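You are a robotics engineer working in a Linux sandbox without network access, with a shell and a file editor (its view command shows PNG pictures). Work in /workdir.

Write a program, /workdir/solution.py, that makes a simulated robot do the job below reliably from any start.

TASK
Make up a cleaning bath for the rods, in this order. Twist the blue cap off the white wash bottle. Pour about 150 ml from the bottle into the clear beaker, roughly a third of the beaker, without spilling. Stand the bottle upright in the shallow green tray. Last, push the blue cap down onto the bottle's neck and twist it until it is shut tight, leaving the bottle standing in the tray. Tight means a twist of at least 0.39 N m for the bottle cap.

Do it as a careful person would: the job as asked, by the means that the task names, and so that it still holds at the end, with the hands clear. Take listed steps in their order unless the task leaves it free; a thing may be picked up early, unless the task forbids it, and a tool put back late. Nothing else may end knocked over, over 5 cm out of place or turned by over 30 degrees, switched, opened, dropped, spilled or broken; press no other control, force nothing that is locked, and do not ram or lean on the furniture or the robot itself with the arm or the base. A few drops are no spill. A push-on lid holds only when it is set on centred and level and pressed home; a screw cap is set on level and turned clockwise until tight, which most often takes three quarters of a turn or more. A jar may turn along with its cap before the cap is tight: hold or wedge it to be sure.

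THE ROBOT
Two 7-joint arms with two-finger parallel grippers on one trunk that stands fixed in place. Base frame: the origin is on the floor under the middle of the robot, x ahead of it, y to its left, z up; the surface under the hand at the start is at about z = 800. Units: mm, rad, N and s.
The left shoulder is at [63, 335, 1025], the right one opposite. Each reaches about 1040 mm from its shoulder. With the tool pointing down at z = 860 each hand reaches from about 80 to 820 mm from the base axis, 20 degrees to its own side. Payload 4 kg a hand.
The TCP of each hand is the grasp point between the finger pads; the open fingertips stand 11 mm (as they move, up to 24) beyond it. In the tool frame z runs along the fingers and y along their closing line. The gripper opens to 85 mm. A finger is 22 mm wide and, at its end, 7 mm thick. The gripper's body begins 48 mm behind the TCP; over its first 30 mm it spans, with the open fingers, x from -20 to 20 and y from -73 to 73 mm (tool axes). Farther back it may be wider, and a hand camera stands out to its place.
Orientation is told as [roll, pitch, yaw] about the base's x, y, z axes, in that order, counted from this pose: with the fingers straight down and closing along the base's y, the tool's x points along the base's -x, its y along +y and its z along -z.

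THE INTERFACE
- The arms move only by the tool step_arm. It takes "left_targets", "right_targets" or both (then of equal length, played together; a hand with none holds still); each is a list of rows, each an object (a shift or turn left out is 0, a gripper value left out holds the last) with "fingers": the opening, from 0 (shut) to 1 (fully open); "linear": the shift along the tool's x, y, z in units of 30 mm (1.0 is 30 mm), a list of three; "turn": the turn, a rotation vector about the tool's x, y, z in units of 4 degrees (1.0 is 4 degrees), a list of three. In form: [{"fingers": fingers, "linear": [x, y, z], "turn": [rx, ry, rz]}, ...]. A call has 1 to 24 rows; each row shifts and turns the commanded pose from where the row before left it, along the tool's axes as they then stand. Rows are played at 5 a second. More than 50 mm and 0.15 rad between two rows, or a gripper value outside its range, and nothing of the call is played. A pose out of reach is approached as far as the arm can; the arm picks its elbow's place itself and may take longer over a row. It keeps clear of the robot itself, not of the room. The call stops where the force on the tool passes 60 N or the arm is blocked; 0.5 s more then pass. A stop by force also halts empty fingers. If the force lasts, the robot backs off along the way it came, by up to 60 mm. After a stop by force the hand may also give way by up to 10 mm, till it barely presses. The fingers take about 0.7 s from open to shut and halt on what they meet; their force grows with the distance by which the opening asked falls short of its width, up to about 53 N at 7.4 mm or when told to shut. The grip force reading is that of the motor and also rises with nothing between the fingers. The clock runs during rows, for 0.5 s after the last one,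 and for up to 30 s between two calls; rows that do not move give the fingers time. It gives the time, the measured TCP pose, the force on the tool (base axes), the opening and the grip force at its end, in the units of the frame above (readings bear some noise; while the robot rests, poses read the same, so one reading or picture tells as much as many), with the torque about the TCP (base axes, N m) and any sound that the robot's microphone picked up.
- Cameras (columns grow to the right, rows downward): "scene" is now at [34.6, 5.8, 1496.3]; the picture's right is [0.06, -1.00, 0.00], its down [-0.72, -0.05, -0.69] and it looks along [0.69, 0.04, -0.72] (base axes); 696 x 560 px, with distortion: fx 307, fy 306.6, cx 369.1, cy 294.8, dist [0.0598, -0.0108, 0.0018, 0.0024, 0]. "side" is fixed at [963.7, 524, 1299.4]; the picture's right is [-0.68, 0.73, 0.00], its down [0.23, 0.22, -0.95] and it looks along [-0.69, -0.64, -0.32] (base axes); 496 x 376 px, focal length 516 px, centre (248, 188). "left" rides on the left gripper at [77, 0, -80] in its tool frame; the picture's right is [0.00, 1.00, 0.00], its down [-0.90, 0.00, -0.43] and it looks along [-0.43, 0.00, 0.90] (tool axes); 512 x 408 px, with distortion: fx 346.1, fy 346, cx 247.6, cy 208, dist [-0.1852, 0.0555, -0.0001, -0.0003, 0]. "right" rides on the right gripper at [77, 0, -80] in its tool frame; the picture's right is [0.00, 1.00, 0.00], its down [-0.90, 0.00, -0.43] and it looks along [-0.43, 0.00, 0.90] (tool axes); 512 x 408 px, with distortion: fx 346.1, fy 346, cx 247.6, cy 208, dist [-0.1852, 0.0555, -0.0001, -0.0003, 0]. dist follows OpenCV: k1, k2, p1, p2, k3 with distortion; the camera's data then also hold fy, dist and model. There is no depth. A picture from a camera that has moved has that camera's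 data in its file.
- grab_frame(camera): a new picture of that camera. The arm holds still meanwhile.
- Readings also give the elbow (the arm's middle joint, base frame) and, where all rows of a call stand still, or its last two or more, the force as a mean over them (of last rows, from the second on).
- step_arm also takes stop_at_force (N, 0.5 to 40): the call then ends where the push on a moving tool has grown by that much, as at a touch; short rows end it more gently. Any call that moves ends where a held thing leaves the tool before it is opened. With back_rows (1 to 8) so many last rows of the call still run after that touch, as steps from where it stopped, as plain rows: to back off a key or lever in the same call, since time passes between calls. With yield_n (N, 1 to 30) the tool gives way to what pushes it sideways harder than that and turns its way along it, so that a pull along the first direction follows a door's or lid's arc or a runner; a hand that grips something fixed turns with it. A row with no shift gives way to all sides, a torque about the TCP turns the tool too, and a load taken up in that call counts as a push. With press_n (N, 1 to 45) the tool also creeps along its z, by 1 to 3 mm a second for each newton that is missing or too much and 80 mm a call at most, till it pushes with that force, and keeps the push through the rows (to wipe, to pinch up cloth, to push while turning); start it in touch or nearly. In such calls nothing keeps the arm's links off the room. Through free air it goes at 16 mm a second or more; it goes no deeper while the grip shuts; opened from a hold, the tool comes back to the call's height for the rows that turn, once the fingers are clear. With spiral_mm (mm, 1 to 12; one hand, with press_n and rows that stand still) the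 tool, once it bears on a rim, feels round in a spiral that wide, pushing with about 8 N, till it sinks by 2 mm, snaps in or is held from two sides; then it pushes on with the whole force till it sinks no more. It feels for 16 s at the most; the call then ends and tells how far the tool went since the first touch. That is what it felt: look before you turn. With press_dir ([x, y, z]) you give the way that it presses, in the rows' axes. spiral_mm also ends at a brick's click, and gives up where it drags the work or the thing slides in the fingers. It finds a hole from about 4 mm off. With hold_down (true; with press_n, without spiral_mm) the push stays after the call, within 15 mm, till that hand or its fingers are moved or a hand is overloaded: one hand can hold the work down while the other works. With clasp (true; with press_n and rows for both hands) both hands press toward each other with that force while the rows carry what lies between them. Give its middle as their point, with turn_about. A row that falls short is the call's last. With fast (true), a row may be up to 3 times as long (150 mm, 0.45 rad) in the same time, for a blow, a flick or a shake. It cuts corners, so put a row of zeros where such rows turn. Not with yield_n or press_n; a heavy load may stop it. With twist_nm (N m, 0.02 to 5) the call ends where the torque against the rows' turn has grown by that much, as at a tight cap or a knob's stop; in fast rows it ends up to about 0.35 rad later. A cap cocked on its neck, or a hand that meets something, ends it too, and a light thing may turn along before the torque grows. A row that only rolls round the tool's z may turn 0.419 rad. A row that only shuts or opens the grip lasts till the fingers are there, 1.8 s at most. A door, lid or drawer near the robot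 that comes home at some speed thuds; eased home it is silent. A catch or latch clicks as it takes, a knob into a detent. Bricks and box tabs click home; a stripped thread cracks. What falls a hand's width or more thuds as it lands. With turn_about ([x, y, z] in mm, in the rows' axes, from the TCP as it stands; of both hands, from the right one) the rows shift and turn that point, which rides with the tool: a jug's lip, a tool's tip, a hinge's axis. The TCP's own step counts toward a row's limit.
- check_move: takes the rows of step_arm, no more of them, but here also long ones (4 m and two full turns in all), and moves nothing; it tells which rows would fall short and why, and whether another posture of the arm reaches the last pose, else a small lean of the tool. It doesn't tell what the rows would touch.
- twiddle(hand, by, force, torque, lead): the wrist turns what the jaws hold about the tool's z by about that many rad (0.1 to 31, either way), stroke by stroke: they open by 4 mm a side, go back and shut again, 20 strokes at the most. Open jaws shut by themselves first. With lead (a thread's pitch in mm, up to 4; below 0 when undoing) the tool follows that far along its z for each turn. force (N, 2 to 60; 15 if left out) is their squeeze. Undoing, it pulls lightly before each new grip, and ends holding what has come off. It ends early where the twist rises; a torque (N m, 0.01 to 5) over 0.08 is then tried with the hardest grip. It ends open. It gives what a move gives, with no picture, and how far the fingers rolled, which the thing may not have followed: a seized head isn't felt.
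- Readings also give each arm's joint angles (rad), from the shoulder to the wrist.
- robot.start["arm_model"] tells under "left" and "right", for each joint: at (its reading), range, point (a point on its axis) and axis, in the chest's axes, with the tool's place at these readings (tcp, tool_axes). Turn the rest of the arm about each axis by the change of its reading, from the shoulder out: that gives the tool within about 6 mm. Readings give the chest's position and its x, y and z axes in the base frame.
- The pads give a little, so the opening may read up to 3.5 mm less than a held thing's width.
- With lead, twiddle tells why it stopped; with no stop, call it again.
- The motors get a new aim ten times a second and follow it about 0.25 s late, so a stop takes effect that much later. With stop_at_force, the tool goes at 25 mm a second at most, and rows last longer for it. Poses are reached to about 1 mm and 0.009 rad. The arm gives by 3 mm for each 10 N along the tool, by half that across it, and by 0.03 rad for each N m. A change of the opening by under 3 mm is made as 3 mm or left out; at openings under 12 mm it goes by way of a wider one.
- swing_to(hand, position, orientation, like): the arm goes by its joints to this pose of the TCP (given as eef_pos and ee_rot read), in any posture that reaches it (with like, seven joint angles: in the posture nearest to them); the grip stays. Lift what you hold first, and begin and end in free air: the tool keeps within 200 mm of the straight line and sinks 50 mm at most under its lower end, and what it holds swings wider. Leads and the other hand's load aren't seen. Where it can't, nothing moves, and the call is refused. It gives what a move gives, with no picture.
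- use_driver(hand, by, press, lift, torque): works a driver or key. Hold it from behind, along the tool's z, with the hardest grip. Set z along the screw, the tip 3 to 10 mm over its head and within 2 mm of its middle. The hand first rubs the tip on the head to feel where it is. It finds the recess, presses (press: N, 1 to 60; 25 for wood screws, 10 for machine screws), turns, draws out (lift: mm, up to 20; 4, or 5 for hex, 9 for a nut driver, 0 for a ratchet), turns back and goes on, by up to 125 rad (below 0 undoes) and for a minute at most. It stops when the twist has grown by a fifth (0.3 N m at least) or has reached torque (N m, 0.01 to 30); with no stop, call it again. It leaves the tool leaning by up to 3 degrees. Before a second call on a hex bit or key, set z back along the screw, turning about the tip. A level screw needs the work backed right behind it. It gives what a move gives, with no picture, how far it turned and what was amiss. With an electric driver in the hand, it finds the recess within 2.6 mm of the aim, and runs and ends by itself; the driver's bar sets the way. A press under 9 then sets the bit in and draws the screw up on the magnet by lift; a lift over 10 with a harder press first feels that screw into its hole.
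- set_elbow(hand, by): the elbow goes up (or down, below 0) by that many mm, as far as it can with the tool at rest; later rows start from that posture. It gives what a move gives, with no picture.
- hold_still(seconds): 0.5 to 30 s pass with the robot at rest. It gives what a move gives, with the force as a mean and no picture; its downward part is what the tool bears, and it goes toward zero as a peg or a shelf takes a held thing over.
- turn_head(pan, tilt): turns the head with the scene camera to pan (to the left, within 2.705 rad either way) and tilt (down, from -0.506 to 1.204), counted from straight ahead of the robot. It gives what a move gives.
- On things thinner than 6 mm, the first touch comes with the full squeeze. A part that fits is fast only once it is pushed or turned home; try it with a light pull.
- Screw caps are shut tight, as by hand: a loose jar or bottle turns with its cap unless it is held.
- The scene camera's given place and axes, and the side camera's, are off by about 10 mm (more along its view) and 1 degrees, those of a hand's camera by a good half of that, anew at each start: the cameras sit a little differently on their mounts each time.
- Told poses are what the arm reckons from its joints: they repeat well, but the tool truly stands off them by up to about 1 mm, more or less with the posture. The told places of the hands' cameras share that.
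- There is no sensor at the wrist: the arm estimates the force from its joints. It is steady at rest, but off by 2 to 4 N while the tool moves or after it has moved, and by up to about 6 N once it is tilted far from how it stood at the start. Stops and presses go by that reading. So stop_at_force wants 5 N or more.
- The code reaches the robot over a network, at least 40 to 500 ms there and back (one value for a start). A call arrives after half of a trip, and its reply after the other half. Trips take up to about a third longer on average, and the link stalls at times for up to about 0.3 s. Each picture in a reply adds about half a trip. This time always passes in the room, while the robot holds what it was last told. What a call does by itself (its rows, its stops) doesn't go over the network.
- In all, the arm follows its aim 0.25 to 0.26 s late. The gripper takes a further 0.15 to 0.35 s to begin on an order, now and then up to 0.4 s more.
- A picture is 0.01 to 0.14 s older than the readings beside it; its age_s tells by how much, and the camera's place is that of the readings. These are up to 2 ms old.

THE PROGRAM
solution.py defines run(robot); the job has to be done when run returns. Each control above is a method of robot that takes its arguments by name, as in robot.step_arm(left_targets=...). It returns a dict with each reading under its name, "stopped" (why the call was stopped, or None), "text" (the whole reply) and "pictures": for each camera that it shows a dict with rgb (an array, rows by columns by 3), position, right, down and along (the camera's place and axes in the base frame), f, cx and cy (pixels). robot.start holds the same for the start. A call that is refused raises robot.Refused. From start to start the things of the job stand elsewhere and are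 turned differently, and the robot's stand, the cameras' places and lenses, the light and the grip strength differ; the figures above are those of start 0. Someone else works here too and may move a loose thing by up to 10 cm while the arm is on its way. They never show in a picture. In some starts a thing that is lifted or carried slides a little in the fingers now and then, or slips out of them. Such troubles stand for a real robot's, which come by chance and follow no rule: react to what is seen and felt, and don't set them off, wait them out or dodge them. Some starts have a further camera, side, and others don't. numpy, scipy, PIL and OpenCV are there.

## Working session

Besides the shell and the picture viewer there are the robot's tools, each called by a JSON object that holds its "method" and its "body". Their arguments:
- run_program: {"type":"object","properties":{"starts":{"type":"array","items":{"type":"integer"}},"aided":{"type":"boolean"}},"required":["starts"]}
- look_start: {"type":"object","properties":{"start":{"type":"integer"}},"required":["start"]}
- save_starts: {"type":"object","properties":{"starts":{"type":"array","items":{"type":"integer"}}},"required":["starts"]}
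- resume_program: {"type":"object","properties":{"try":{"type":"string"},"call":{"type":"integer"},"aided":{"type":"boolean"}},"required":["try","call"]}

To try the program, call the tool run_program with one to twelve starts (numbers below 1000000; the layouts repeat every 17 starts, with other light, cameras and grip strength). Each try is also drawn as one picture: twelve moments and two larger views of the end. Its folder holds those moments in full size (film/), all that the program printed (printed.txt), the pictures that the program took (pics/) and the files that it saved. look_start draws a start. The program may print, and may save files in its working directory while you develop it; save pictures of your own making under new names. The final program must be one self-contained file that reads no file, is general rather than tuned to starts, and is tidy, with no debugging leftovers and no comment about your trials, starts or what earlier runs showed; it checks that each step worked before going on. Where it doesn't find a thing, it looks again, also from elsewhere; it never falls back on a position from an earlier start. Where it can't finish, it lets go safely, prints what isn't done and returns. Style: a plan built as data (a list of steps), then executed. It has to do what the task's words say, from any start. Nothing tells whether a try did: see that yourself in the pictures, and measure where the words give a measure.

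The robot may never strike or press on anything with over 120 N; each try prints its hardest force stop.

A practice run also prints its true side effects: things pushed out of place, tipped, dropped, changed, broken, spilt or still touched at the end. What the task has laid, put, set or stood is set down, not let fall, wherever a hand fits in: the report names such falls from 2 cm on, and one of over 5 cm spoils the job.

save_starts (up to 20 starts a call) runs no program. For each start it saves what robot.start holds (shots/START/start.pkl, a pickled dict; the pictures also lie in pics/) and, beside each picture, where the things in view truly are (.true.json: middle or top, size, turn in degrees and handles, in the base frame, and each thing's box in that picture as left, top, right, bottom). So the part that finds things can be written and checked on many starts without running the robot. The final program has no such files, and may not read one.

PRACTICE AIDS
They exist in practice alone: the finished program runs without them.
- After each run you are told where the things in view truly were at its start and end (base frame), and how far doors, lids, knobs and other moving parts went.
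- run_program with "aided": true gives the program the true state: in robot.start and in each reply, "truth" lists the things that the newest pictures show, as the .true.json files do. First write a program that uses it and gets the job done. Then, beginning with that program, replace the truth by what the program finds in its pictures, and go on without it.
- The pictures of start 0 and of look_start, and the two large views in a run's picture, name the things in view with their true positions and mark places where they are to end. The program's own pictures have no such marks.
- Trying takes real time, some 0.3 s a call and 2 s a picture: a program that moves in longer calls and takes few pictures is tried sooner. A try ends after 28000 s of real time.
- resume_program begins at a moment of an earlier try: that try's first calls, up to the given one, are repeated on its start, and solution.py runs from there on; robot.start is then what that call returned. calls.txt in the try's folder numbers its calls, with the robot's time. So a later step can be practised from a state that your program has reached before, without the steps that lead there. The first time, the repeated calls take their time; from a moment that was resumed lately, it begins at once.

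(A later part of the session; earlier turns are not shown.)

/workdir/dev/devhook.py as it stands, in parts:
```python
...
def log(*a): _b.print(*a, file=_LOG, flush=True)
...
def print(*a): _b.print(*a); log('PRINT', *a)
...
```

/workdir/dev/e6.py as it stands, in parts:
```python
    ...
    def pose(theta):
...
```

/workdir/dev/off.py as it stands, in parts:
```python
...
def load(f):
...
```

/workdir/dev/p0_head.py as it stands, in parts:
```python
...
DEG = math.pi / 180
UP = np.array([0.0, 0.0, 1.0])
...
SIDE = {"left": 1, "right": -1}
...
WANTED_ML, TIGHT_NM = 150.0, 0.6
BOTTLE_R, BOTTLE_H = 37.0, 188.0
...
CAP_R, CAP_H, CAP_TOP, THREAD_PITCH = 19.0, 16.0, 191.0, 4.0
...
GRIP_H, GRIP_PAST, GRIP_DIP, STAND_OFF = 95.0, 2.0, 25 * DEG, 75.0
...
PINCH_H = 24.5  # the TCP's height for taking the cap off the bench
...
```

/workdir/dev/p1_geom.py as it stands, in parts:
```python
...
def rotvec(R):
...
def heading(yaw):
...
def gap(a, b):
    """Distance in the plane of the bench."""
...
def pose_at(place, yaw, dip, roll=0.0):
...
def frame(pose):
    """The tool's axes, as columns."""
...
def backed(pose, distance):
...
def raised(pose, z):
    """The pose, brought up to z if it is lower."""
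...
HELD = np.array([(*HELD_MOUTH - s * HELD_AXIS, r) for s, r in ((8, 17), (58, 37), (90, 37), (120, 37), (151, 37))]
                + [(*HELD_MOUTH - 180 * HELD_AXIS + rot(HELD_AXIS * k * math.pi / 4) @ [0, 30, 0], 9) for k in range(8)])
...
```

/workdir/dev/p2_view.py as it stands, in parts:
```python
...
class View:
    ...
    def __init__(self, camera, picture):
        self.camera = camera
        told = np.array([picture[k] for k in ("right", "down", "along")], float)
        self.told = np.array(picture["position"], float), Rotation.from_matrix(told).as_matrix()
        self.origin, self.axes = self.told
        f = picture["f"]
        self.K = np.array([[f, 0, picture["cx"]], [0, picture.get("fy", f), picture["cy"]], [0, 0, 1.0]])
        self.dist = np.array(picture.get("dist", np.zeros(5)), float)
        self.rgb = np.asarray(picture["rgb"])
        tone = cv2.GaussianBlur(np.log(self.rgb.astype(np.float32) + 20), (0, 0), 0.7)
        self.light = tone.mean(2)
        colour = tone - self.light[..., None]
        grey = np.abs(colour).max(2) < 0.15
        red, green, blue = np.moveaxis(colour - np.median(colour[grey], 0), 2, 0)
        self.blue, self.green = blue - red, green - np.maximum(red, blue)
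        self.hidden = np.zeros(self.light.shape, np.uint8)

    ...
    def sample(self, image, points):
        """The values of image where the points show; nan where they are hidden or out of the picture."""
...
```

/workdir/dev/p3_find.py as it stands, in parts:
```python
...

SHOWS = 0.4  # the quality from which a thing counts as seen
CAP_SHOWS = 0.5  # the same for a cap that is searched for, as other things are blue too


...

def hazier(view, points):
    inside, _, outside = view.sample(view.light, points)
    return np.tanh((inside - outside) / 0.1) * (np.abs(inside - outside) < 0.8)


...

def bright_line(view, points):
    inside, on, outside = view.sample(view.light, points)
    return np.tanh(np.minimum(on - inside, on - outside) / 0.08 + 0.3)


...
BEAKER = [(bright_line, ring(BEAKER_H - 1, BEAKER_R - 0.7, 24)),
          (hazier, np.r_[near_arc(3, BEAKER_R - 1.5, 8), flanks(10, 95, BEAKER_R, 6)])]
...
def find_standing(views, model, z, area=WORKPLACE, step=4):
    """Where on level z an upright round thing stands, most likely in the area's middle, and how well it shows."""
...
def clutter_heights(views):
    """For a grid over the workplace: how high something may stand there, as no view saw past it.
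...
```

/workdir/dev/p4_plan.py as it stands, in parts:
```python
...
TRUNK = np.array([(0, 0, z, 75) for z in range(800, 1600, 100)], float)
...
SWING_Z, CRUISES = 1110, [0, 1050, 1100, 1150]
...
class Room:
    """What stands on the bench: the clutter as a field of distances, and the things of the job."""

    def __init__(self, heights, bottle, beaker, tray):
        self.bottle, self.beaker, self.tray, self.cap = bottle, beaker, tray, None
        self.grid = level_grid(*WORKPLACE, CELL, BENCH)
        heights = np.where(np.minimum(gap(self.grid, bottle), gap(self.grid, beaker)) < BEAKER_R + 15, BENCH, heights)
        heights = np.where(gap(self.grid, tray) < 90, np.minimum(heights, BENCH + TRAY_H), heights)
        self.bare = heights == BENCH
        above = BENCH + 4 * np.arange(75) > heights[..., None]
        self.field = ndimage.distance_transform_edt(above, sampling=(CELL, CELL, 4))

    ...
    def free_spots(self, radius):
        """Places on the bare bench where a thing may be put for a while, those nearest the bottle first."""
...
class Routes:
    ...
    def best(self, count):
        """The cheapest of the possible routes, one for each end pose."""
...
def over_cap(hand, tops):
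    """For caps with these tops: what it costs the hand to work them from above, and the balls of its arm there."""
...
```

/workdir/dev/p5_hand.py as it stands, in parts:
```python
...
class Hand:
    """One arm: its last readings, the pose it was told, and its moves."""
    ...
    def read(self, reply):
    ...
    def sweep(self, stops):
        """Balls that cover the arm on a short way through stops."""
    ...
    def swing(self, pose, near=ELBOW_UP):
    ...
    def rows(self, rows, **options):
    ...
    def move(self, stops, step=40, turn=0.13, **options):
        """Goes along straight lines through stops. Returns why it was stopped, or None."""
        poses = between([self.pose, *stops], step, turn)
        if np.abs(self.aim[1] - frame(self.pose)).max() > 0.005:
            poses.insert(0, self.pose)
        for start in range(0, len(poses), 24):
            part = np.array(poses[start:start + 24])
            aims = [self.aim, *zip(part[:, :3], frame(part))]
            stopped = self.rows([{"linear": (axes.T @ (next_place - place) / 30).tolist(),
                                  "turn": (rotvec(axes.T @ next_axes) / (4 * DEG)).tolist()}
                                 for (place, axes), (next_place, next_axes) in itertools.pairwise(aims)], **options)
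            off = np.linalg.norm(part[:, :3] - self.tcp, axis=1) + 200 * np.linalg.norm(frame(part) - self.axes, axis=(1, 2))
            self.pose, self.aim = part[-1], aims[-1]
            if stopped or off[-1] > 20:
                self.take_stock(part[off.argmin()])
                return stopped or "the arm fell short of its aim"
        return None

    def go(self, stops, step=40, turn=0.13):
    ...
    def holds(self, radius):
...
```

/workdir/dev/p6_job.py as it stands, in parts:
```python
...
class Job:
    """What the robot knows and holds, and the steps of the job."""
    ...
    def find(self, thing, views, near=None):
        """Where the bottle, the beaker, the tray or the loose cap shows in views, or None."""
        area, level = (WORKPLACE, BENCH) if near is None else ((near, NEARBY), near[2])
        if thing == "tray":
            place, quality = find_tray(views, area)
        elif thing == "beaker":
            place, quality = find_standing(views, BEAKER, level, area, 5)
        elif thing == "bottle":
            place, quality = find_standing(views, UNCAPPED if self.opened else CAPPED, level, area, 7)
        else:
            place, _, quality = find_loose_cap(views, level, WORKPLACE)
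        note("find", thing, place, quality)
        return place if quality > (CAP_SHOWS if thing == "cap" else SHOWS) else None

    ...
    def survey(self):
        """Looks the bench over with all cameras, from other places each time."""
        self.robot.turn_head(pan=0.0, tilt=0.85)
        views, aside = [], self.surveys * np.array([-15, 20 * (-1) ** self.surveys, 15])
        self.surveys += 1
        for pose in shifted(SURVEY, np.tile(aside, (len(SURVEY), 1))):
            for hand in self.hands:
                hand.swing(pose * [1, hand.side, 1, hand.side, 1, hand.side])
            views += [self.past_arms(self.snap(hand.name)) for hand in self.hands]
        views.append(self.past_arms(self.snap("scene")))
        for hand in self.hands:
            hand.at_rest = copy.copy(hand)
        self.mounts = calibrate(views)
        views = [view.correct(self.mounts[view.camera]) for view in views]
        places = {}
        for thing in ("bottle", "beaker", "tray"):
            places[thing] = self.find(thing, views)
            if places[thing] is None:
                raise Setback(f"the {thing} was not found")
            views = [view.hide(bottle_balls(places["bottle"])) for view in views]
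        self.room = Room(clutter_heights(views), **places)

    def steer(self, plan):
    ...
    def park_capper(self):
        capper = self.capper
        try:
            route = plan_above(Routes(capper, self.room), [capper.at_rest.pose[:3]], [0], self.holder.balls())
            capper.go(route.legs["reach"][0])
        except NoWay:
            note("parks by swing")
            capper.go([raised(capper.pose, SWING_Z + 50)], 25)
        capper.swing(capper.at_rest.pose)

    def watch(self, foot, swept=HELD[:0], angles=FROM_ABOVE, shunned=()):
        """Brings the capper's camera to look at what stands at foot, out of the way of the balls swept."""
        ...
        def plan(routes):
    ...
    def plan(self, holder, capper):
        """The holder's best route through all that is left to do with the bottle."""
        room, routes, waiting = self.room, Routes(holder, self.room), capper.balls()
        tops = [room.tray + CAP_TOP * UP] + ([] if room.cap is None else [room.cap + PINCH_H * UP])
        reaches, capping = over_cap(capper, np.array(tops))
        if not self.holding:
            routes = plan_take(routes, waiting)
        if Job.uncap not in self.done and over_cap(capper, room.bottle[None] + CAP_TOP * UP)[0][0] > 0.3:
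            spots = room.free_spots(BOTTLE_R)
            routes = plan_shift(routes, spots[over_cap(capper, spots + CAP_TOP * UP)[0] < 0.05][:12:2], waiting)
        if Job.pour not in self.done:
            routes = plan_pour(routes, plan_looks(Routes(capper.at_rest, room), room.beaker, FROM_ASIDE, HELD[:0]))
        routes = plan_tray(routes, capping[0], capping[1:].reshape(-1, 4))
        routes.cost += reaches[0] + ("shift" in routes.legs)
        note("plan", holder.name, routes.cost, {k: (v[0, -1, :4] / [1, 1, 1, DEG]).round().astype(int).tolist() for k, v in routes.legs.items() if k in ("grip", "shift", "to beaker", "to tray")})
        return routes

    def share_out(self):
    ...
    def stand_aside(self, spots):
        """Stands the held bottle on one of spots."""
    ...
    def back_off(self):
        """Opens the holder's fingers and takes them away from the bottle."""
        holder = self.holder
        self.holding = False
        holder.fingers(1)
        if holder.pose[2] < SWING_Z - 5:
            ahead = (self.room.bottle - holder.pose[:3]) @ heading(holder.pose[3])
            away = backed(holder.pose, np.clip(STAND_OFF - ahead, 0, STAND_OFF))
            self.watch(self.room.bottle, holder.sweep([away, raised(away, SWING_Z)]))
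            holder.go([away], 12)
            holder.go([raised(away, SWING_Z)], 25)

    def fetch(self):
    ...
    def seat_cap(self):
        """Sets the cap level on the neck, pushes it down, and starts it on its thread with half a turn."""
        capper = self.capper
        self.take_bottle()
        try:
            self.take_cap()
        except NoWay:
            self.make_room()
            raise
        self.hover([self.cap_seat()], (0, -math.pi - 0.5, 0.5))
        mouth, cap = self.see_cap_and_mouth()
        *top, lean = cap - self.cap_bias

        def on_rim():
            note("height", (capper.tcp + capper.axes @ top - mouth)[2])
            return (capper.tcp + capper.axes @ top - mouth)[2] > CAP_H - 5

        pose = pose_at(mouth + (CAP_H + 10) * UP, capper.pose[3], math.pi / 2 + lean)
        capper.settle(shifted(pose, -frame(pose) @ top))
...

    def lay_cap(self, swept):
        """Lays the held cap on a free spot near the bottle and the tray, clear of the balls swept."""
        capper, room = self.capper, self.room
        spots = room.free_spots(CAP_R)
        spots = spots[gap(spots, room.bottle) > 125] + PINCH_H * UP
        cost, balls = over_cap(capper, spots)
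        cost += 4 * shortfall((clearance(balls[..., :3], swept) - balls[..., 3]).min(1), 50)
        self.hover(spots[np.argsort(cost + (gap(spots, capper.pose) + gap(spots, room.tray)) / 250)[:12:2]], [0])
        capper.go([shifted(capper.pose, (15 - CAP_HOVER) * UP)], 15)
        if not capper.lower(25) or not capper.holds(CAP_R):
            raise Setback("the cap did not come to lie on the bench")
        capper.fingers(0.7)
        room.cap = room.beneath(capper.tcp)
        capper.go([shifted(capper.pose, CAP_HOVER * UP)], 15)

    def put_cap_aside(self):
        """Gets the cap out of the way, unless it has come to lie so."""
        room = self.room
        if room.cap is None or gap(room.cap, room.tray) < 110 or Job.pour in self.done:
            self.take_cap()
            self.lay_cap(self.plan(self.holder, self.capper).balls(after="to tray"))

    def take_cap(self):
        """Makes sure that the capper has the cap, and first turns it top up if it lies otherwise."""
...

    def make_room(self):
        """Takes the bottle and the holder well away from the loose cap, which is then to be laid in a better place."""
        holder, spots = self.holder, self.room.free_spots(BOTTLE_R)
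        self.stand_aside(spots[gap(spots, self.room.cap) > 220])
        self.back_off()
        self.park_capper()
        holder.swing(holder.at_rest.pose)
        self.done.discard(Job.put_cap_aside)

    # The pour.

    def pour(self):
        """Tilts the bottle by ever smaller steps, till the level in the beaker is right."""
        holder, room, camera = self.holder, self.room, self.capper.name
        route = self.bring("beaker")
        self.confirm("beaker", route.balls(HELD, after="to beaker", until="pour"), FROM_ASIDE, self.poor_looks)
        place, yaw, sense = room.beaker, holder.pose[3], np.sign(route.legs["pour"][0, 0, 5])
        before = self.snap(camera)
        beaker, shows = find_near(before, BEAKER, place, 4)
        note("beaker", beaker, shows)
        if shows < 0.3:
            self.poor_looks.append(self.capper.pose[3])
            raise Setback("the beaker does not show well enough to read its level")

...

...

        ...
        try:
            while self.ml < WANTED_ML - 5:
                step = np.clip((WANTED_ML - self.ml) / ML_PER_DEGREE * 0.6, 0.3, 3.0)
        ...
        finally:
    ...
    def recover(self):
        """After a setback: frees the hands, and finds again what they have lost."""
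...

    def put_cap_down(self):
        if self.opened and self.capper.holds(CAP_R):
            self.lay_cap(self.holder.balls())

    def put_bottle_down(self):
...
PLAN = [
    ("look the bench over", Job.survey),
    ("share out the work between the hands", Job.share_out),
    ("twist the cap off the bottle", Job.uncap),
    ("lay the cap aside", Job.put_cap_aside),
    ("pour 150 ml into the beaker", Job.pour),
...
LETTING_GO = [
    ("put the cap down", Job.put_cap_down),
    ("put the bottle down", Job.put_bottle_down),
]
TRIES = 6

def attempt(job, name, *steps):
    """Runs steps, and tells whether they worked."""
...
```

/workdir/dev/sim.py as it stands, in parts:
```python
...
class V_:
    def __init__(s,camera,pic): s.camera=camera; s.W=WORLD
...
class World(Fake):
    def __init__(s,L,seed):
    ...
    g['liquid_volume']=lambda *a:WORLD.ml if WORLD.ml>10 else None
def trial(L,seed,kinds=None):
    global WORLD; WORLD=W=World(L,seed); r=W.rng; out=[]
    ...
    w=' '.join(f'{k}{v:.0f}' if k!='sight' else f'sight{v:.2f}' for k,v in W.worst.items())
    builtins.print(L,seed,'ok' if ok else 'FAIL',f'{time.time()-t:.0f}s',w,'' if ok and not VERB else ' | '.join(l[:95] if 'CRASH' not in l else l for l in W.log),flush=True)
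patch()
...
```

```bash
cd /workdir/dev; rm /tmp/beakers.pkl; python3 - <<'EOF'
s=open('p2_view.py').read()
s=s.replace('''        self.hidden = np.zeros(''','''        self.pale = self.light - 2 * np.maximum(self.blue - 0.15, 0)  # glass makes dark things lighter, blue ones greyer
        self.hidden = np.zeros(''')
open('p2_view.py','w').write(s)
s=open('p3_find.py').read()
s=s.replace('''def hazier(view, points):
    inside, _, outside = view.sample(view.light, points)''','''def paler(view, points):
    inside, _, outside = view.sample(view.pale, points)''').replace('hazier','paler')
s=s.replace('''def bright_line(view, points):
    inside, on, outside = view.sample(view.light, points)''','''def pale_line(view, points):
    inside, on, outside = view.sample(view.pale, points)''').replace('bright_line','pale_line')
s=s.replace('''SHOWS = 0.4  # the quality from which a thing counts as seen
CAP_SHOWS = 0.5  # the same for a cap that is searched for, as other things are blue too
''','''SHOWS = 0.4  # the quality from which a thing counts as seen
SHOWS_WELL = 0.5  # the same where it was not expected, and for the cap, as other things are blue too
''')
open('p3_find.py','w').write(s)
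s=open('p6_job.py').read()
s=s.replace("find_standing(views, BEAKER, level, area, 5)","find_standing([view for view in views if view.camera in SIDE], BEAKER, level, area, 5)")
s=s.replace('''        return place if quality > (CAP_SHOWS if thing == "cap" else SHOWS) else None''','''        doubtful = thing == "cap" or near is not None and gap(place, near) > 10
        return place if quality > (SHOWS_WELL if doubtful else SHOWS) else None''').replace('CAP_SHOWS','SHOWS_WELL')
s=s.replace("if shows < 0.3:","if shows < SHOWS:").replace("while self.ml < WANTED_ML - 5:","while self.ml < WANTED_ML - 8:")
open('p6_job.py','w').write(s)
s=open('p5_hand.py').read()
s=s.replace('''        if np.abs(self.aim[1] - frame(self.pose)).max() > 0.005:
            poses.insert(0, self.pose)
''','''        astray = rotvec(self.aim[1].T @ frame(self.pose))
        if np.linalg.norm(astray) > turn:
            count = math.ceil(np.linalg.norm(astray) / 0.14)
            self.rows([{"turn": (astray / count / (4 * DEG)).tolist()}] * count)
            self.aim = self.aim[0], frame(self.pose)
        elif np.linalg.norm(astray) > 0.005:
            poses.insert(0, self.pose)
''')
open('p5_hand.py','w').write(s)
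EOF
grep -h 'NOTE find' ../runs/02[1-5]*/log.txt | awk '{print $3,$NF}' | sort -k1,1 -k2,2n | awk '{a[$1]=a[$1]" "$2} END{for(k in a) print k, substr(a[k],1,120)}'; grep -v ' ok ' /tmp/sim1.txt | cut -c1-330 | tail -n +6; wc -l /tmp/sim1.txt
```

```text
cap  0.68 0.71 0.72 0.73 0.74 0.75 0.75 0.76 0.76 0.77 0.77 0.78 0.78 0.78 0.78 0.79 0.79 0.8
beaker  0.3 0.32 0.32 0.33 0.33 0.34 0.34 0.34 0.34 0.35 0.35 0.35 0.35 0.35 0.35 0.35 0.36 0.36 0.36 0.36 0.36 0.36 0.36 0.36 
bottle  0.76 0.8 0.8 0.81 0.82 0.83 0.84 0.85 0.85 0.85 0.85 0.85 0.86 0.86 0.86 0.86 0.86 0.86 0.86 0.86 0.87 0.87 0.87 0.87 0
tray  0.45 0.5 0.56 0.6 0.64 0.64 0.64 0.67 0.67 0.67 0.69 0.69 0.7 0.71 0.71 0.71 0.71 0.72 0.73 0.73 0.73 0.73 0.74 0.74 0.
84 /tmp/sim1.txt
```

```bash
cd /workdir/dev; V=2 python3 sim.py 7 1 | cut -c1-170 | grep -v 'NOTE find\|NOTE see' | tail -32 | head -24; echo;  V=2 python3 sim.py 12 6 | cut -c1-170 | grep -v 'NOTE find\|NOTE see' | tail -32 | head -30
```

```text
   NOTE steer [450.    20.   991.     5.29   1.57   0.  ] [0.83]
   NOTE cap and mouth [450.  20. 988.] 0.8 [0. 0. 4. 0.] 0.8
   NOTE plan right [4.71] {'to beaker': [481, -114, 930, 105], 'to tray': [375, -158, 930, 120]}
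   NOTE steer [450.   170.   824.5    4.97   1.57   0.  ] [1.56]
  WORLD moved tray [ 71. -43.]
   NOTE plan right [4.71] {'to beaker': [481, -114, 930, 105], 'to tray': [375, -158, 930, 120]}
   NOTE steer [ 545.04   96.74 1130.89    4.97    1.      0.  ] [0.26]
   NOTE steer [ 541.14  111.28 1067.47    4.97    0.81    0.  ] [0.06]
   NOTE beaker [593.97 -85.87 800.  ] 0.8
   NOTE plan right [1.44] {'to tray': [375, -158, 930, 120]}
   NOTE steer [ 375.53   29.59 1139.89    4.71    1.      0.  ] [0.34]
   NOTE steer [ 286.86   74.38 1212.37    5.24    0.92    0.  ] [0.79]
  WORLD > 'stand the bottle in the tray': the tray has been moved
   NOTE plan right [inf] {'to tray': [445, -200, 930, 120]}
   NOTE steer [ 286.86   74.38 1212.37    5.24    0.92    0.  ] [0.66]
   NOTE steer [ 286.86   74.38 1212.37    5.24    0.92    0.  ] [0.]
   NOTE steer [ 286.86   74.38 1212.37    5.24    0.92    0.  ] [0.]
   NOTE steer [ 407.5   243.62 1179.21    5.24    1.35    0.  ] [0.17]
   NOTE steer [450.   170.   824.5    5.24   1.57   0.  ] [1.5]
   NOTE loose cap [450. 170. 800.] None 0.8 False
  WORLD > 'push the cap onto the neck': no clear way was found for the hand that works the cap
  WORLD > 'push the cap onto the neck': no clear way was found for the hand that works the cap
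  WORLD > 'push the cap onto the neck': no clear way was found for the hand that works the cap
  WORLD > 'push the cap onto the neck': no clear way was found for the hand that works the cap

   NOTE plan left [5.45] {'to beaker': [569, 136, 930, 270], 'to tray': [342, -151, 930, 255]}
   NOTE by way of rest
   NOTE parks by swing
  WORLD > 'pour 150 ml into the beaker': the right arm was stopped: the arm fell short of its aim
   NOTE plan left [5.45] {'to beaker': [569, 136, 930, 270], 'to tray': [342, -151, 930, 255]}
   NOTE by way of rest
   NOTE parks by swing
  WORLD > 'pour 150 ml into the beaker': the right arm was stopped: the arm fell short of its aim
   NOTE plan left [5.45] {'to beaker': [569, 136, 930, 270], 'to tray': [342, -151, 930, 255]}
   NOTE by way of rest
   NOTE parks by swing
   NOTE steer [ 636.76  -44.35 1130.89   -4.97    1.      0.  ] [3.59]
   NOTE steer [ 570.2   -61.78 1037.04   -5.24    0.67    0.  ] [0.46]
   NOTE beaker [685.7  138.27 800.  ] 0.8
   NOTE plan left [0.97] {'to tray': [342, -151, 930, 255]}
   NOTE steer [ 320.12 -231.6  1188.21   -4.97    1.35    0.  ] [0.81]
   NOTE steer [ 320.12 -231.6  1188.21   -4.97    1.35    0.  ] [0.5]
   NOTE steer [ 320.12 -231.6  1188.21   -4.97    1.35    0.  ] [0.51]
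   NOTE steer [ 479.89 -310.11 1179.21   -5.5     1.35    0.  ] [0.15]
   NOTE steer [ 540.   -250.    824.5    -5.5     1.57    0.  ] [1.5]
   NOTE loose cap [ 540. -250.  800.] None 0.8 False
   NOTE steer [ 342.12 -149.49 1000.     -1.07    1.57    0.  ] [1.58]
   NOTE cap and mouth [ 342.12 -149.49  997.  ] 0.8 [0. 0. 4. 0.] 0.8
   NOTE turned [-0.03  0.    4.  ] 0.0  3.14 False
   NOTE steer [ 342.12 -149.49 1001.     -3.09    1.57    0.  ] [0.67]
   NOTE twiddled the twist at the wrist rose to the torque 4.44
   NOTE steer [ 320.12 -231.6  1188.21   -4.97    1.35    0.  ] [0.63]
   NOTE steer [ 320.12 -231.6  1188.21   -4.97    1.35    0.  ] [0.5]
   NOTE steer [ 320.12 -231.6  1188.21   -4.97    1.35    0.  ] [0.5]
   NOTE end [ 342.12 -149.49  809.  ] [ 342.12 -149.49  809.  ]
```

```bash
cd /workdir/dev; cat > t_moves.py <<'EOF'
import glob,json,numpy as np
for f in sorted(glob.glob('/workdir/runs/*/log.txt')):
    last={}; n=0; out=[]; grip=False
    for l in open(f):
        if ' o7' in l and ' g' in l: grip=True
        if ' PIC ' in l and '{' in l:
            try: T=json.loads(l[l.index('{'):])
            except: continue
            for k,v in T.items():
                p=np.array(v[0])
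                if k in last and np.linalg.norm((p-last[k])[:2])>12 and (k in('beaker','tray') or k=='bottle' and not grip): out.append((k,l.split()[0],(p-last[k]).round().tolist()))
                last[k]=p
    if out: print(f.split('/')[-2],out)
EOF
python3 t_moves.py; ls ../runs | wc -l; ls ../runs/025_start57 ../runs/001*
```

```text
021_start0 [('beaker', '157', [-26.0, 38.0, 0.0])]
63
../runs/025_start57:
calls.txt
film
film.png
log.txt
pics
printed.txt
room.pkl
solution.py
start.pklls: cannot access '../runs/001*': No such file or directory
```

```bash
cd /workdir/dev; cat > t_moves2.py <<'EOF'
import glob,json,pickle,numpy as np
for f in sorted(glob.glob('/workdir/runs/*/start.pkl')):
    S=pickle.load(open(f,'rb')); T0={t['name'].split()[-1]:np.array(t['centre']) for t in S.get('truth') or [] if 'centre' in t and t['name'] in ('tool wash bottle','cleaning beaker','green rod tray')}
    st=int(f.split('start')[1].split('/')[0])
    out=[]; seen=set(); first={}
    for l in open(f.replace('start.pkl','log.txt')):
        if 'twiddle' in l: break
        if ' PIC ' in l and '{' in l:
            for k,v in json.loads(l[l.index('{'):]).items():
                p=np.array(v[0]); first.setdefault(k,T0.get(k,p))
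                if k!='cap' and k not in seen and np.linalg.norm((p-first[k])[:2])>12 and abs(p[2]-first[k][2])<3: out.append((k,l.split()[0],(p-first[k]).round().tolist())); seen.add(k)
    if out: print(f.split('/')[-2],out)
EOF
python3 t_moves2.py; grep -n -B12 -A3 '^157 ' ../runs/021_start0/log.txt | cut -c1-220
```

```text
010_start22 [('bottle', '35', [-17.0, 121.0, 0.0])]
011_start23 [('bottle', '33', [-17.0, 22.0, 0.0])]
011_start35 [('bottle', '33', [-80.0, -32.0, 0.0])]
012_start36 [('bottle', '33', [-130.0, -58.0, 0.0])]
012_start37 [('bottle', '35', [-278.0, 126.0, 0.0])]
012_start40 [('bottle', '33', [-17.0, 24.0, 0.0])]
020_start35 [('bottle', '37', [-201.0, -31.0, 0.0])]
021_start0 [('bottle', '37', [-92.0, -14.0, 0.0])]
021_start17 [('bottle', '37', [-93.0, -15.0, 0.0])]
021_start37 [('bottle', '39', [-308.0, 94.0, 0.0])]
021_start38 [('bottle', '37', [-107.0, -20.0, 0.0])]
022_start0 [('bottle', '40', [-90.0, -26.0, 2.0])]
022_start41 [('bottle', '44', [-110.0, 226.0, 0.0])]
023_start0 [('bottle', '40', [-93.0, -20.0, 0.0])]
023_start41 [('bottle', '53', [-111.0, 223.0, 0.0])]
024_start45 [('bottle', '44', [-32.0, -12.0, 0.0])]
025_start45 [('bottle', '44', [-32.0, -12.0, 0.0])]
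025_start50 [('bottle', '44', [-187.0, 89.0, 0.0])]
025_start53 [('bottle', '64', [-132.0, -60.0, 0.0])]
312-   NOTE plan left [12.33] {'to beaker': [419, 127, 930, 240], 'to tray': [423, -115, 930, 285]}
313-   NOTE steer [ 356.66  -24.28 1130.89    0.52    1.      0.  ] [0.07]
314-152 step_arm 291.7 {'right_targets': 3}    
315-      r [357.3, -25.3, 1130.6] [0.003, -0.565, 0.523] F[2.8, -2.6, 0.8] Tz0.23 o60.0 g0.0 q[-0.58, 0.36, -1.93, 1.81, 0.81, 1.14, 2.12]
316-153 PIC 60 right {"bottle": [[515.0, 66.0, 894.0], 1], "beaker": [[425.0, 145.0, 855.0], 0], "tray": [[423.0, -112.0, 808.0], 0], "cap": [[572.0, -222.0, 808.0], 0]}
317-154 PIC 61 scene {"bottle": [[515.0, 66.0, 894.0], 1], "beaker": [[425.0, 145.0, 855.0], 0], "tray": [[423.0, -112.0, 808.0], 0], "cap": [[572.0, -222.0, 808.0], 0]}
318-   NOTE find beaker [523.98  71.87 800.  ] 0.57
319-155 step_arm 298.9 {'left_targets': 22}    
320-      l [416.8, 125.7, 932.5] [-0.023, -1.133, -2.078] F[-2.4, 0.0, 5.5] Tz0.25 o70.0 g46.0 q[-0.1, 0.82, -0.04, 1.66, -0.82, 1.54, -0.55]
321-   NOTE steer [ 420.69  -31.42 1028.32    0.79    0.81    0.  ] [0.28]
322-156 step_arm 301.1 {'right_targets': 6}    
323-      r [421.2, -32.0, 1027.3] [0.003, -0.759, 0.784] F[2.5, -1.9, 2.2] Tz0.51 o60.0 g0.0 q[-0.62, 0.54, -1.68, 2.18, 1.38, 0.59, 2.0]
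324:157 PIC 62 right {"bottle": [[407.0, 108.0, 894.0], 0], "beaker": [[399.0, 183.0, 855.0], 0], "tray": [[423.0, -112.0, 808.0], 0], "cap": [[572.0, -222.0, 808.0], 0]}
325-158 PIC 63 scene {"bottle": [[407.0, 108.0, 894.0], 0], "beaker": [[399.0, 183.0, 855.0], 0], "tray": [[423.0, -112.0, 808.0], 0], "cap": [[572.0, -222.0, 808.0], 0]}
326-   NOTE find beaker [398.98 184.16 800.  ] 0.7
327-   NOTE steer [ 295.69   80.87 1028.32    0.79    0.81    0.  ] [16.14]
```

```bash
cd /workdir/dev; V=2 python3 sim.py 12 6 | cut -c1-170 | grep -v 'NOTE find\|NOTE see' | head -32 | tail -22; cat > t_reach.py <<'EOF'
import sys; sys.argv=['x']
exec(open('sim.py').read().split("if __name__")[0])
WORLD=W=World(0,0); h=Hand(W,'left')
for z in (1000,824.5):
    print(z,' '.join(f'{y:4d}' for y in range(450,-451,-50)))
    for x in range(800,150,-50):
        c,_=over_cap(h,np.array([(x,y,z) for y in range(450,-451,-50)],float)); print(f'{x:4d}',' '.join('   -' if v>99 else f'{v:4.1f}' for v in c))
print(h.arm.low,h.arm.high)
EOF
python3 t_reach.py
```

```text
   NOTE steer [ 569.79 -282.65 1130.89   -5.24    1.      0.  ] [0.]
   NOTE plan left [6.25] {'shift': [601, -102, 930, 300], 'to beaker': [569, 136, 930, 270], 'to tray': [342, -151, 930, 255]}
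   NOTE steer [ 615.38 -301.54 1130.89   -4.97    1.      0.  ] [2.21]
   NOTE steer [ 600.   -100.    991.     -3.35    1.57    0.  ] [0.91]
   NOTE cap and mouth [ 600. -100.  988.] 0.8 [0. 0. 4. 0.] 0.8
   NOTE plan left [5.48] {'to beaker': [569, 136, 930, 270], 'to tray': [342, -151, 930, 255]}
   NOTE steer [ 540.   -250.    824.5    -1.05    1.57    0.  ] [1.84]
   NOTE plan left [5.48] {'to beaker': [569, 136, 930, 270], 'to tray': [342, -151, 930, 255]}
   NOTE by way of rest
   NOTE steer [ 591.17  -25.46 1130.89   -5.24    1.      0.  ] [0.87]
  WORLD bottle slides
  WORLD > 'pour 150 ml into the beaker': the bottle has slid in the fingers
  WORLD > 'pour 150 ml into the beaker': the right arm was stopped: the arm fell short of its aim
   NOTE plan left [5.45] {'to beaker': [569, 136, 930, 270], 'to tray': [342, -151, 930, 255]}
   NOTE by way of rest
   NOTE parks by swing
  WORLD > 'pour 150 ml into the beaker': the right arm was stopped: the arm fell short of its aim
   NOTE plan left [5.45] {'to beaker': [569, 136, 930, 270], 'to tray': [342, -151, 930, 255]}
   NOTE by way of rest
   NOTE parks by swing
  WORLD > 'pour 150 ml into the beaker': the right arm was stopped: the arm fell short of its aim
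   NOTE plan left [5.45] {'to beaker': [569, 136, 930, 270], 'to tray': [342, -151, 930, 255]}
1000  450  400  350  300  250  200  150  100   50    0  -50 -100 -150 -200 -250 -300 -350 -400 -450
 800    -    -    -    -    -    -    -    -    -    -    -    -    -    -    -    -    -    -    -
 750    -    -    -    -    -    -    -    -    -    -    -    -    -    -    -    -    -    -    -
 700    -    -    -    -    -    -    -    -    -    -    -    -    -    -    -    -    -    -    -
 650  0.1  0.0  0.0  0.0  0.0  0.1  0.4  1.9    -    -    -    -    -    -    -    -    -    -    -
 600  0.0  0.0  0.0  0.0  0.0  0.0  0.0  0.0  0.1  1.8    -    -    -    -    -    -    -    -    -
 550  0.0  0.0  0.0  0.0  0.0  0.0  0.0  0.0  0.0  0.0  0.6    -    -    -    -    -    -    -    -
 500  0.0  0.0  0.0  0.0  0.0  0.0  0.0  0.0  0.0  0.0  0.0  0.3    -    -    -    -    -    -    -
 450  0.0  0.0  0.0  0.0  0.0  0.0  0.0  0.0  0.0  0.0  0.0  0.0  0.5    -    -    -    -    -    -
 400  0.0  0.0  0.0  0.0  0.0  0.0  0.0  0.0  0.0  0.0  0.0  0.0  0.0  1.4    -    -    -    -    -
 350  0.0  0.0  0.0  0.0  0.0  0.0  0.0  0.0  0.0  0.0  0.0  0.0  0.0  0.1    -    -    -    -    -
 300  0.0  0.0  0.0  0.0  0.0  0.0  0.0  0.0  0.0  0.0  0.0  0.0  0.0  0.0  1.2    -    -    -    -
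 250  0.0  0.1  0.1  0.1  0.1  0.0  0.0  0.0  0.0  0.0  0.0  0.0  0.0  0.0  0.2    -    -    -    -
 200  0.2  0.4  0.5  0.5  0.3  0.1  0.0  0.0  0.0  0.0  0.0  0.0  0.0  0.0  0.0    -    -    -    -
824.5  450  400  350  300  250  200  150  100   50    0  -50 -100 -150 -200 -250 -300 -350 -400 -450
 800    -    -    -    -    -    -    -    -    -    -    -    -    -    -    -    -    -    -    -
 750  1.7  0.9  0.6  0.6  1.0  2.0    -    -    -    -    -    -    -    -    -    -    -    -    -
 700  0.0  0.0  0.0  0.0  0.0  0.0  0.0  0.1  1.5    -    -    -    -    -    -    -    -    -    -
 650  0.0  0.0  0.0  0.0  0.0  0.0  0.0  0.0  0.0  0.0  2.0    -    -    -    -    -    -    -    -
 600  0.0  0.0  0.0  0.0  0.0  0.0  0.0  0.0  0.0  0.0  0.0  0.6    -    -    -    -    -    -    -
 550  0.0  0.0  0.0  0.0  0.0  0.0  0.0  0.0  0.0  0.0  0.0  0.0  0.4    -    -    -    -    -    -
 500  0.0  0.0  0.0  0.0  0.0  0.0  0.0  0.0  0.0  0.0  0.0  0.0  0.0  0.5    -    -    -    -    -
 450  0.0  0.0  0.0  0.0  0.0  0.0  0.0  0.0  0.0  0.0  0.0  0.0  0.0  0.0  1.5    -    -    -    -
 400  0.0  0.0  0.0  0.0  0.0  0.0  0.0  0.0  0.0  0.0  0.0  0.0  0.0  0.0  0.0    -    -    -    -
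 350  0.3  0.5  0.7  0.6  0.5  0.2  0.0  0.0  0.0  0.0  0.0  0.0  0.0  0.0  0.0  0.9    -    -    -
 300  1.3  1.8  2.1  2.1  1.7  1.1  0.5  0.1  0.0  0.0  0.0  0.0  0.0  0.0  0.0  0.0    -    -    -
 250    -    -    -    -    -  2.4  1.4  0.5  0.0  0.0  0.0  0.0  0.0  0.0  0.0  0.0    -    -    -
 200    -    -    -    -    -    -  2.5  1.1  0.2  0.0  0.0  0.0  0.0  0.0  0.0  0.0  1.0    -    -
[-3.05 -2.2  -3.05  0.03 -3.05 -2.04 -3.05] [3.05 2.2  3.05 2.53 3.05 2.04 3.05]
```

```bash
cd /workdir/dev; python3 - <<'EOF'
s=open('p6_job.py').read()
def rep(a,b):
    global s
    assert s.count(a)==1,(s.count(a),a)
    s=s.replace(a,b)
rep('''            capper.go([raised(capper.pose, SWING_Z + 50)], 25)
''','''            capper.move([raised(capper.pose, SWING_Z + 50)], 25)
''')
rep('''        self.room = Room(clutter_heights(views), **places)
''','''        self.room = Room(clutter_heights(views), cap=self.room and self.room.cap, **places)
''')
rep('''"to beaker", "to tray")})
        return routes
''','''"to beaker", "to tray")})
        return routes.best(1)
''')
rep('''        try:
            self.take_cap()
        except NoWay:
            self.make_room()
            raise
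''','''        self.take_cap()
''')
a=s.index('    def make_room(self):'); b=s.index('    # The pour.')
s=s[:a]+s[b:]
rep('''    def lay_cap(self, swept):
        """Lays the held cap on a free spot near the bottle and the tray, clear of the balls swept."""
        capper, room = self.capper, self.room
        spots = room.free_spots(CAP_R)
        spots = spots[gap(spots, room.bottle) > 125] + PINCH_H * UP
        cost, balls = over_cap(capper, spots)
''','''    def lay_cap(self, swept, taker):
        """Lays the held cap on a free spot near the bottle and the tray, in taker's reach and clear of the balls swept."""
        capper, room = self.capper, self.room
        spots = room.free_spots(CAP_R)
        spots = spots[gap(spots, room.bottle) > 125] + PINCH_H * UP
        cost, balls = over_cap(taker, spots)
        cost = np.maximum(cost, over_cap(capper, spots)[0])
''')
rep('''        if room.cap is None or gap(room.cap, room.tray) < 110 or Job.pour in self.done:
            self.take_cap()
            self.lay_cap(self.plan(self.holder, self.capper).balls(after="to tray"))
''','''        if self.opened and (room.cap is None or gap(room.cap, room.tray) < 110 or not self.holding):
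            swept = self.plan(self.holder, self.capper).balls(after="to tray")
            self.take_cap()
            self.lay_cap(swept, self.capper)
''')
rep('''    def put_cap_down(self):
        if self.opened and self.capper.holds(CAP_R):
            self.lay_cap(self.holder.balls())
''','''    def start_afresh(self):
        """After a dead end: frees the hands, with the cap where either can take it, to share out the work anew."""
        room = self.room
        self.recover()
        spots = room.free_spots(BOTTLE_R)
        if self.holding and room.cap is not None and gap(room.bottle, room.cap) < 220:
            self.stand_aside(spots[gap(spots, room.cap) > 220])
        self.put_bottle_down()
        self.park_capper()
        self.holder.swing(self.holder.at_rest.pose)
        self.done -= {Job.share_out, Job.put_cap_aside}
        if room.cap is not None:
            self.capper, self.holder = sorted(self.hands, key=lambda hand: hand.side * -room.cap[1])
        if self.opened:
            self.take_cap()
            self.lay_cap(HELD[:1] * 0, self.holder)
            self.park_capper()

    def put_cap_down(self):
        if self.opened and self.capper.holds(CAP_R):
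            self.lay_cap(self.holder.balls(), self.capper)
''')
s=s.replace("self.lay_cap(HELD[:1] * 0, self.holder)","self.lay_cap(TRUNK, self.holder)")
a=s.index('def attempt(job')
s=s[:a]+'''def attempt(job, name, action):
    """Runs action. Returns None if it worked, else the remedy to be taken."""
    try:
        action(job)
    except (Setback, job.robot.Refused) as setback:
        print(f"Setback in '{name}': {setback}")
        return Job.start_afresh if isinstance(setback, NoWay) else Job.recover
    return None


def run(robot):
    """Takes the first step of the plan that is not done, till none is left; a setback may undo earlier steps."""
    job, setbacks, remedy = Job(robot), collections.Counter(), None
    while undone := [(name, step) for name, step in PLAN if step not in job.done]:
        name, step = undone[0]
        if setbacks[name] == TRIES:
            for release in LETTING_GO if job.holder else []:
                attempt(job, *release)
            print("Not done:", "; ".join(name for name, _ in undone))
            return
        action = remedy or step
        remedy = attempt(job, name, action)
        if remedy:
            setbacks[name] += 1
        elif action is step:
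            job.done.add(step)
    print(f"Done, with about {job.ml:.0f} ml in the beaker.")
'''
open('p6_job.py','w').write(s)
s=open('p4_plan.py').read()
rep('''    def __init__(self, heights, bottle, beaker, tray):
        self.bottle, self.beaker, self.tray, self.cap = bottle, beaker, tray, None''','''    def __init__(self, heights, bottle, beaker, tray, cap=None):
        self.bottle, self.beaker, self.tray, self.cap = bottle, beaker, tray, cap''')
open('p4_plan.py','w').write(s)
s=open('sim.py').read()
s=s.replace("l[:95] if 'CRASH' not in l else l for l in W.log","short(l) if 'CRASH' not in l else l for l in W.log")
s=s.replace("def trial(","""def short(l):
    for a,b in (("the cap onto the neck",""),(" 150 ml into the beaker",""),("no clear way was found for the","noway"),("hand that works the cap","capper"),(" the bottle in the tray",""),("twist the cap off the bottle","uncap"),("arm was stopped: ",""),("the ","")): l=l.replace(a,b)
    return l[:60]
def trial(""")
open('sim.py','w').write(s)
EOF
for a in "7 1" "7 2" "0 3" "6 4" "12 6"; do V=0 python3 sim.py $a | cut -c1-600; done
```

```text
7 1 ok 29s arms-6 beaker13 bottle-4 sight1.00 
7 2 FAIL 29s arms21 beaker13 bottle-4 sight1.00 cap falls [ 509. -114.  800.] 0 | > 'uncap': left held thing left tool | moved capat [33. 90.] | > 'push ': noway capper | > 'push ': right arm fell short of its aim | > 'stand': right arm fell short of its aim | > 'push ': noway capper | > 'push ': right arm fell short of its aim | > 'push ': noway capper | > 'push ': right arm fell short of its aim | > Not done: push ; twist cap tight; take hands clear
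0 3 ok 37s arms-6 beaker13 bottle-4 sight1.00 
6 4 FAIL 23s arms14 beaker13 bottle-4 sight1.00 moved beaker [69. 34.] | > 'pour': beaker has been moved | cap falls [ 517. -237.  800.] 1 | > 'push ': fingers did not close on cap | > 'push ': noway capper | > 'push ': left arm fell short of its aim | > 'stand': left arm fell short of its aim | > 'stand': left arm fell short of its aim | > 'stand': left arm fell short of its aim | > 'stand': left arm fell short of its aim | > 'stand': left arm fell short of its aim | > 'stand': left arm fell short of its aim | > 'put bottle down': left arm fell short of its aim | > Not done: stand; push ; twi
12 6 ok 27s arms-6 beaker13 bottle-4 sight1.00 
```

```bash
cd /workdir/dev; cat > t_short.py <<'EOF'
import sys; a=sys.argv[1:]; sys.argv=['x']
exec(open('sim.py').read().split("if __name__")[0])
om=Hand.move
def mv(self,stops,*x,**k):
    p,q=self.pose,self.q; r=om(self,stops,*x,**k)
    if r and 'short' in r:
        import traceback; f=lambda p:(p/[1,1,1,DEG,DEG,DEG]).round().tolist()
        print([t.name for t in traceback.extract_stack()[3:-1]],self.name,f(p),q,'\n  ',[f(s) for s in stops],'\n  ->',f(self.pose),self.q)
    return r
Hand.move=mv
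trial(int(a[0]),int(a[1]),a[2].split(',') if a[2:] else None)
EOF
python3 t_short.py 7 2 | cut -c1-250 | head -9; python3 t_short.py 6 4 | cut -c1-250 | head -9
```

```text
['attempt', 'start_afresh', 'put_bottle_down', 'back_off', 'go'] right [543.0, -307.0, 927.0, 120.0, 25.0, 0.0] [-0.4   1.15 -0.16  0.91 -0.6   1.96 -0.75] 
   [[543.0, -307.0, 1110.0, 120.0, 25.0, 0.0]] 
  -> [590.0, -298.0, 1096.0, 112.0, 25.0, 0.0] [-0.47  1.02 -0.46  0.63 -0.61  2.04 -1.18]
['attempt', 'recover', 'back_off', 'go'] right [590.0, -298.0, 1097.0, 112.0, 25.0, 0.0] [-0.51  1.11 -0.76  0.57 -0.45  2.04 -1.37] 
   [[590.0, -298.0, 1110.0, 112.0, 25.0, 0.0]] 
  -> [602.0, -291.0, 1116.0, 110.0, 25.0, 0.0] [-0.51  1.12 -0.82  0.51 -0.42  2.04 -1.43]
['attempt', 'start_afresh', 'put_bottle_down', 'back_off', 'go'] right [543.0, -307.0, 927.0, 120.0, 25.0, 0.0] [-0.63  1.29 -0.89  0.89 -0.1   1.84 -1.08] 
   [[543.0, -307.0, 1110.0, 120.0, 25.0, 0.0]] 
  -> [563.0, -299.0, 1107.0, 116.0, 25.0, 0.0] [-0.57  1.11 -0.98  0.64 -0.25  2.04 -1.36]
['attempt', 'start_afresh', 'put_bottle_down', 'back_off', 'go'] left [633.0, 47.0, 927.0, 240.0, 25.0, 0.0] [-0.03  1.35 -0.44  0.46 -0.62  1.8  -1.23] 
   [[633.0, 47.0, 1110.0, 240.0, 25.0, 0.0]] 
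  -> [620.0, 2.0, 1059.0, 241.0, 25.0, 0.0] [ 0.11  1.37 -0.53  0.03 -0.73  2.04 -1.76]
['attempt', 'recover', 'back_off', 'go'] left [620.0, 2.0, 1059.0, 241.0, 25.0, 0.0] [ 0.11  1.37 -0.55  0.03 -0.71  2.04 -1.76] 
   [[644.0, 46.0, 1082.0, 241.0, 25.0, 0.0]] 
  -> [632.0, 25.0, 1060.0, 241.0, 25.0, 0.0] [ 0.08  1.36 -0.54  0.03 -0.68  2.04 -1.66]
['attempt', 'recover', 'back_off', 'go'] left [632.0, 25.0, 1060.0, 241.0, 25.0, 0.0] [ 0.08  1.36 -0.56  0.03 -0.66  2.04 -1.65] 
   [[645.0, 48.0, 1072.0, 241.0, 25.0, 0.0]] 
  -> [636.0, 33.0, 1061.0, 241.0, 25.0, 0.0] [ 0.06  1.34 -0.58  0.03 -0.62  2.04 -1.61]
```

```bash
cd /workdir/dev; python3 - <<'EOF'
s=open('p6_job.py').read()
def rep(a,b):
    global s
    assert s.count(a)==1,(s.count(a),a)
    s=s.replace(a,b)
rep('''        if holder.pose[2] < SWING_Z - 5:
            ahead = (self.room.bottle - holder.pose[:3]) @ heading(holder.pose[3])
            away = backed(holder.pose, np.clip(STAND_OFF - ahead, 0, STAND_OFF))
            self.watch(self.room.bottle, holder.sweep([away, raised(away, SWING_Z)]))
            holder.go([away], 12)
            holder.go([raised(away, SWING_Z)], 25)
''','''        if holder.pose[2] < SWING_Z - 30:
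            ahead = (self.room.bottle - holder.pose[:3]) @ heading(holder.pose[3])
            away = backed(holder.pose, np.clip(STAND_OFF - ahead, 0, STAND_OFF))
            up = raised(pose_at(away[:3], away[3], 2 * GRIP_DIP), SWING_Z)
            self.watch(self.room.bottle, holder.sweep([away, up]))
            holder.go([away], 12)
            holder.go([up], 25)
''')
open('p6_job.py','w').write(s)
EOF
python3 sim.py all 0 | grep -v ' ok ' | cut -c1-500; (nohup python3 sim.py all 1,2,3,4,5,6,7,8,9,10,11,12 > /tmp/sim1.txt 2>&1 &) ; sleep 400
```

```text
Still running in the background as job /tmp/bash_jobs.1000/679b57172159 (pid 6903).
```

```bash
cd /workdir/runs; for r in 02[1-5]*; do echo -n "$r: "; grep 'NOTE pour' $r/log.txt | grep -v 'None 0.0' | awk '{printf "%s/%s ", $3, int($4)}' | cut -c1-150; echo; done | grep -v '^$'
```

```text
021_start0: 83.0/12 86.0/18 89.0/34 92.0/46 95.0/77 97.18/73 99.48/79 101.6/81 103.66/83 100.65/0 102.65/0 
021_start17: 80.0/28 83.0/73 85.3/122 86.14/154 86.14/150 
021_start37: 80.0/32 83.0/93 84.69/126 85.4/156 85.4/152 
021_start38: 80.0/22 83.0/81 85.06/126 85.77/154 85.77/154 
022_start0: 
022_start41: 
022_start42: 
023_start0: 80.0/24 83.0/83 85.0/134 85.47/156 85.47/152 
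023_start41: 80.0/34 83.0/83 85.0/134 85.47/152 85.47/154 
023_start42: 80.0/30 83.0/85 84.93/128 85.59/158 85.59/160 
024_start43: 80.0/28 83.0/89 84.81/126 85.53/150 85.53/158 
024_start44: 80.0/28 83.0/83 85.0/134 85.47/158 85.47/160 
024_start45: 81.0/65 83.55/114 84.63/134 85.09/0 85.39/162 85.39/168 
024_start46: 43.0/26 
024_start47: 80.0/20 83.0/83 85.0/124 85.77/146 85.77/152 
025_start45: 77.0/-2 80.0/32 83.0/85 84.93/128 85.59/152 85.59/158 
025_start46: 80.0/28 83.0/83 85.0/126 85.71/156 85.71/160 
025_start48: 80.0/22 83.0/81 85.06/122 85.89/144 86.19/164 86.19/160 
025_start49: 80.0/28 83.0/83 85.0/130 85.59/158 85.59/160 
025_start50: 
025_start53: 80.0/28 83.0/81 85.06/126 85.77/160 85.77/160 
025_start57: 80.0/32 83.0/81 85.06/128 85.71/146 85.71/154 
```

```bash
cat /tmp/bash_jobs.1000/679b57172159/stdout; sleep 570; wc -l /tmp/sim1.txt
```

```text
76 /tmp/sim1.txt
```

```bash
sleep 575; wc -l /tmp/sim1.txt
```

```text
151 /tmp/sim1.txt
```

```bash
sleep 570; wc -l /tmp/sim1.txt; grep -v ' ok ' /tmp/sim1.txt | cut -c1-420
```

```text
204 /tmp/sim1.txt
7 2 FAIL 26s arms21 beaker13 bottle-4 sight1.00 cap falls [ 509. -114.  800.] 0 | > 'uncap': left held thing left tool | moved capat [33. 90.] | > 'push ': noway capper | > 'push ': noway capper | > 'share out work between hands': noway capper | > 'share out work between hands': noway capper | > 'share out work between hands': noway capper | > 'share out work between hands': noway capper | > 'share out work between h
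15 3 FAIL 38s arms-0 beaker2 bottle-4 sight1.00 cap falls [ 704. -119.  800.] 2 | > 'lay cap aside': cap did not come to lie on bench | bottle slides | > 'push ': noway capper | > 'push ': noway capper | > 'share out work between hands': noway capper | > 'share out work between hands': noway capper | > 'share out work between hands': noway capper | > 'share out work between hands': noway capper | > 'share out work be
6 4 FAIL 24s arms3 beaker13 bottle-4 sight1.00 moved beaker [69. 34.] | > 'pour': beaker has been moved | cap falls [ 517. -237.  800.] 1 | > 'push ': fingers did not close on cap | > 'push ': noway capper | > 'push ': left arm fell short of its aim | > 'stand': left arm fell short of its aim | > 'stand': left arm fell short of its aim | > 'stand': left arm fell short of its aim | > 'stand': left arm fell short of it
2 5 FAIL 63s arms11 beaker13 bottle-4 sight1.00 cap falls [309. 335. 800.] 2 | > 'lay cap aside': left held thing left tool | moved capat [43. 15.] | > 'push ': noway capper | > 'push ': noway capper | > 'share out work between hands': noway capper | > 'share out work between hands': noway capper | > 'share out work between hands': noway capper | > 'share out work between hands': noway capper | > 'share out work betw
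11 7 FAIL 32s arms6 beaker13 bottle-4 sight1.00 moved capat [65.  0.] | bottle slips out [584.  16. 800.] | > 'stand': bottle slipped out of fingers | > 'push ': noway capper | > 'stand': noway arm | > 'stand': noway arm | > 'stand': noway arm | > 'stand': noway arm | > 'stand': noway arm | > Not done: stand; push ; twist cap tight; take hands clear
4 10 FAIL 21s arms12 beaker13 bottle-4 sight1.00 cap falls [696. -85. 800.] 1 | > 'uncap': right held thing left tool | moved tray [ 42. -31.] | > 'stand': tray has been moved | > 'push ': noway capper | > 'push ': noway capper | > 'share out work between hands': noway capper | > 'share out work between hands': noway capper | > 'share out work between hands': noway capper | > 'share out work between hands': noway cap
6 11 FAIL 20s arms14 beaker13 bottle-4 sight1.00 moved capat [ 61. -70.] | cap falls [ 273. -280.  800.] 2 | > 'push ': right held thing left tool | > 'push ': noway capper | > 'push ': noway capper | > 'share out work between hands': noway capper | > 'share out work between hands': noway capper | > 'share out work between hands': noway capper | > 'share out work between hands': noway capper | > 'share out work betwe
2 12 FAIL 31s arms11 beaker8 bottle-4 sight1.00 moved capat [ 86. -17.] | cap falls [ 300. -251.  800.] 2 | > 'push ': cap did not meet neck | > 'push ': noway capper | > 'push ': noway capper | > 'share out work between hands': noway capper | > 'share out work between hands': noway capper | > 'share out work between hands': noway capper | > 'share out work between hands': noway capper | > 'share out work between han
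10 12 FAIL 17s arms-5 beaker13 bottle-4 sight1.00 moved bottle [ 13. -86.] | > 'uncap': bottle has been moved | cap falls [ 489. -154.  800.] 2 | > 'lay cap aside': cap did not come to lie on bench | > 'push ': noway capper | > 'stand': noway capper | > 'stand': noway capper | > 'stand': noway capper | > 'stand': noway capper | > 'stand': noway capper | > 'stand': noway capper | > Not done: stand; push ; twist cap ti
```

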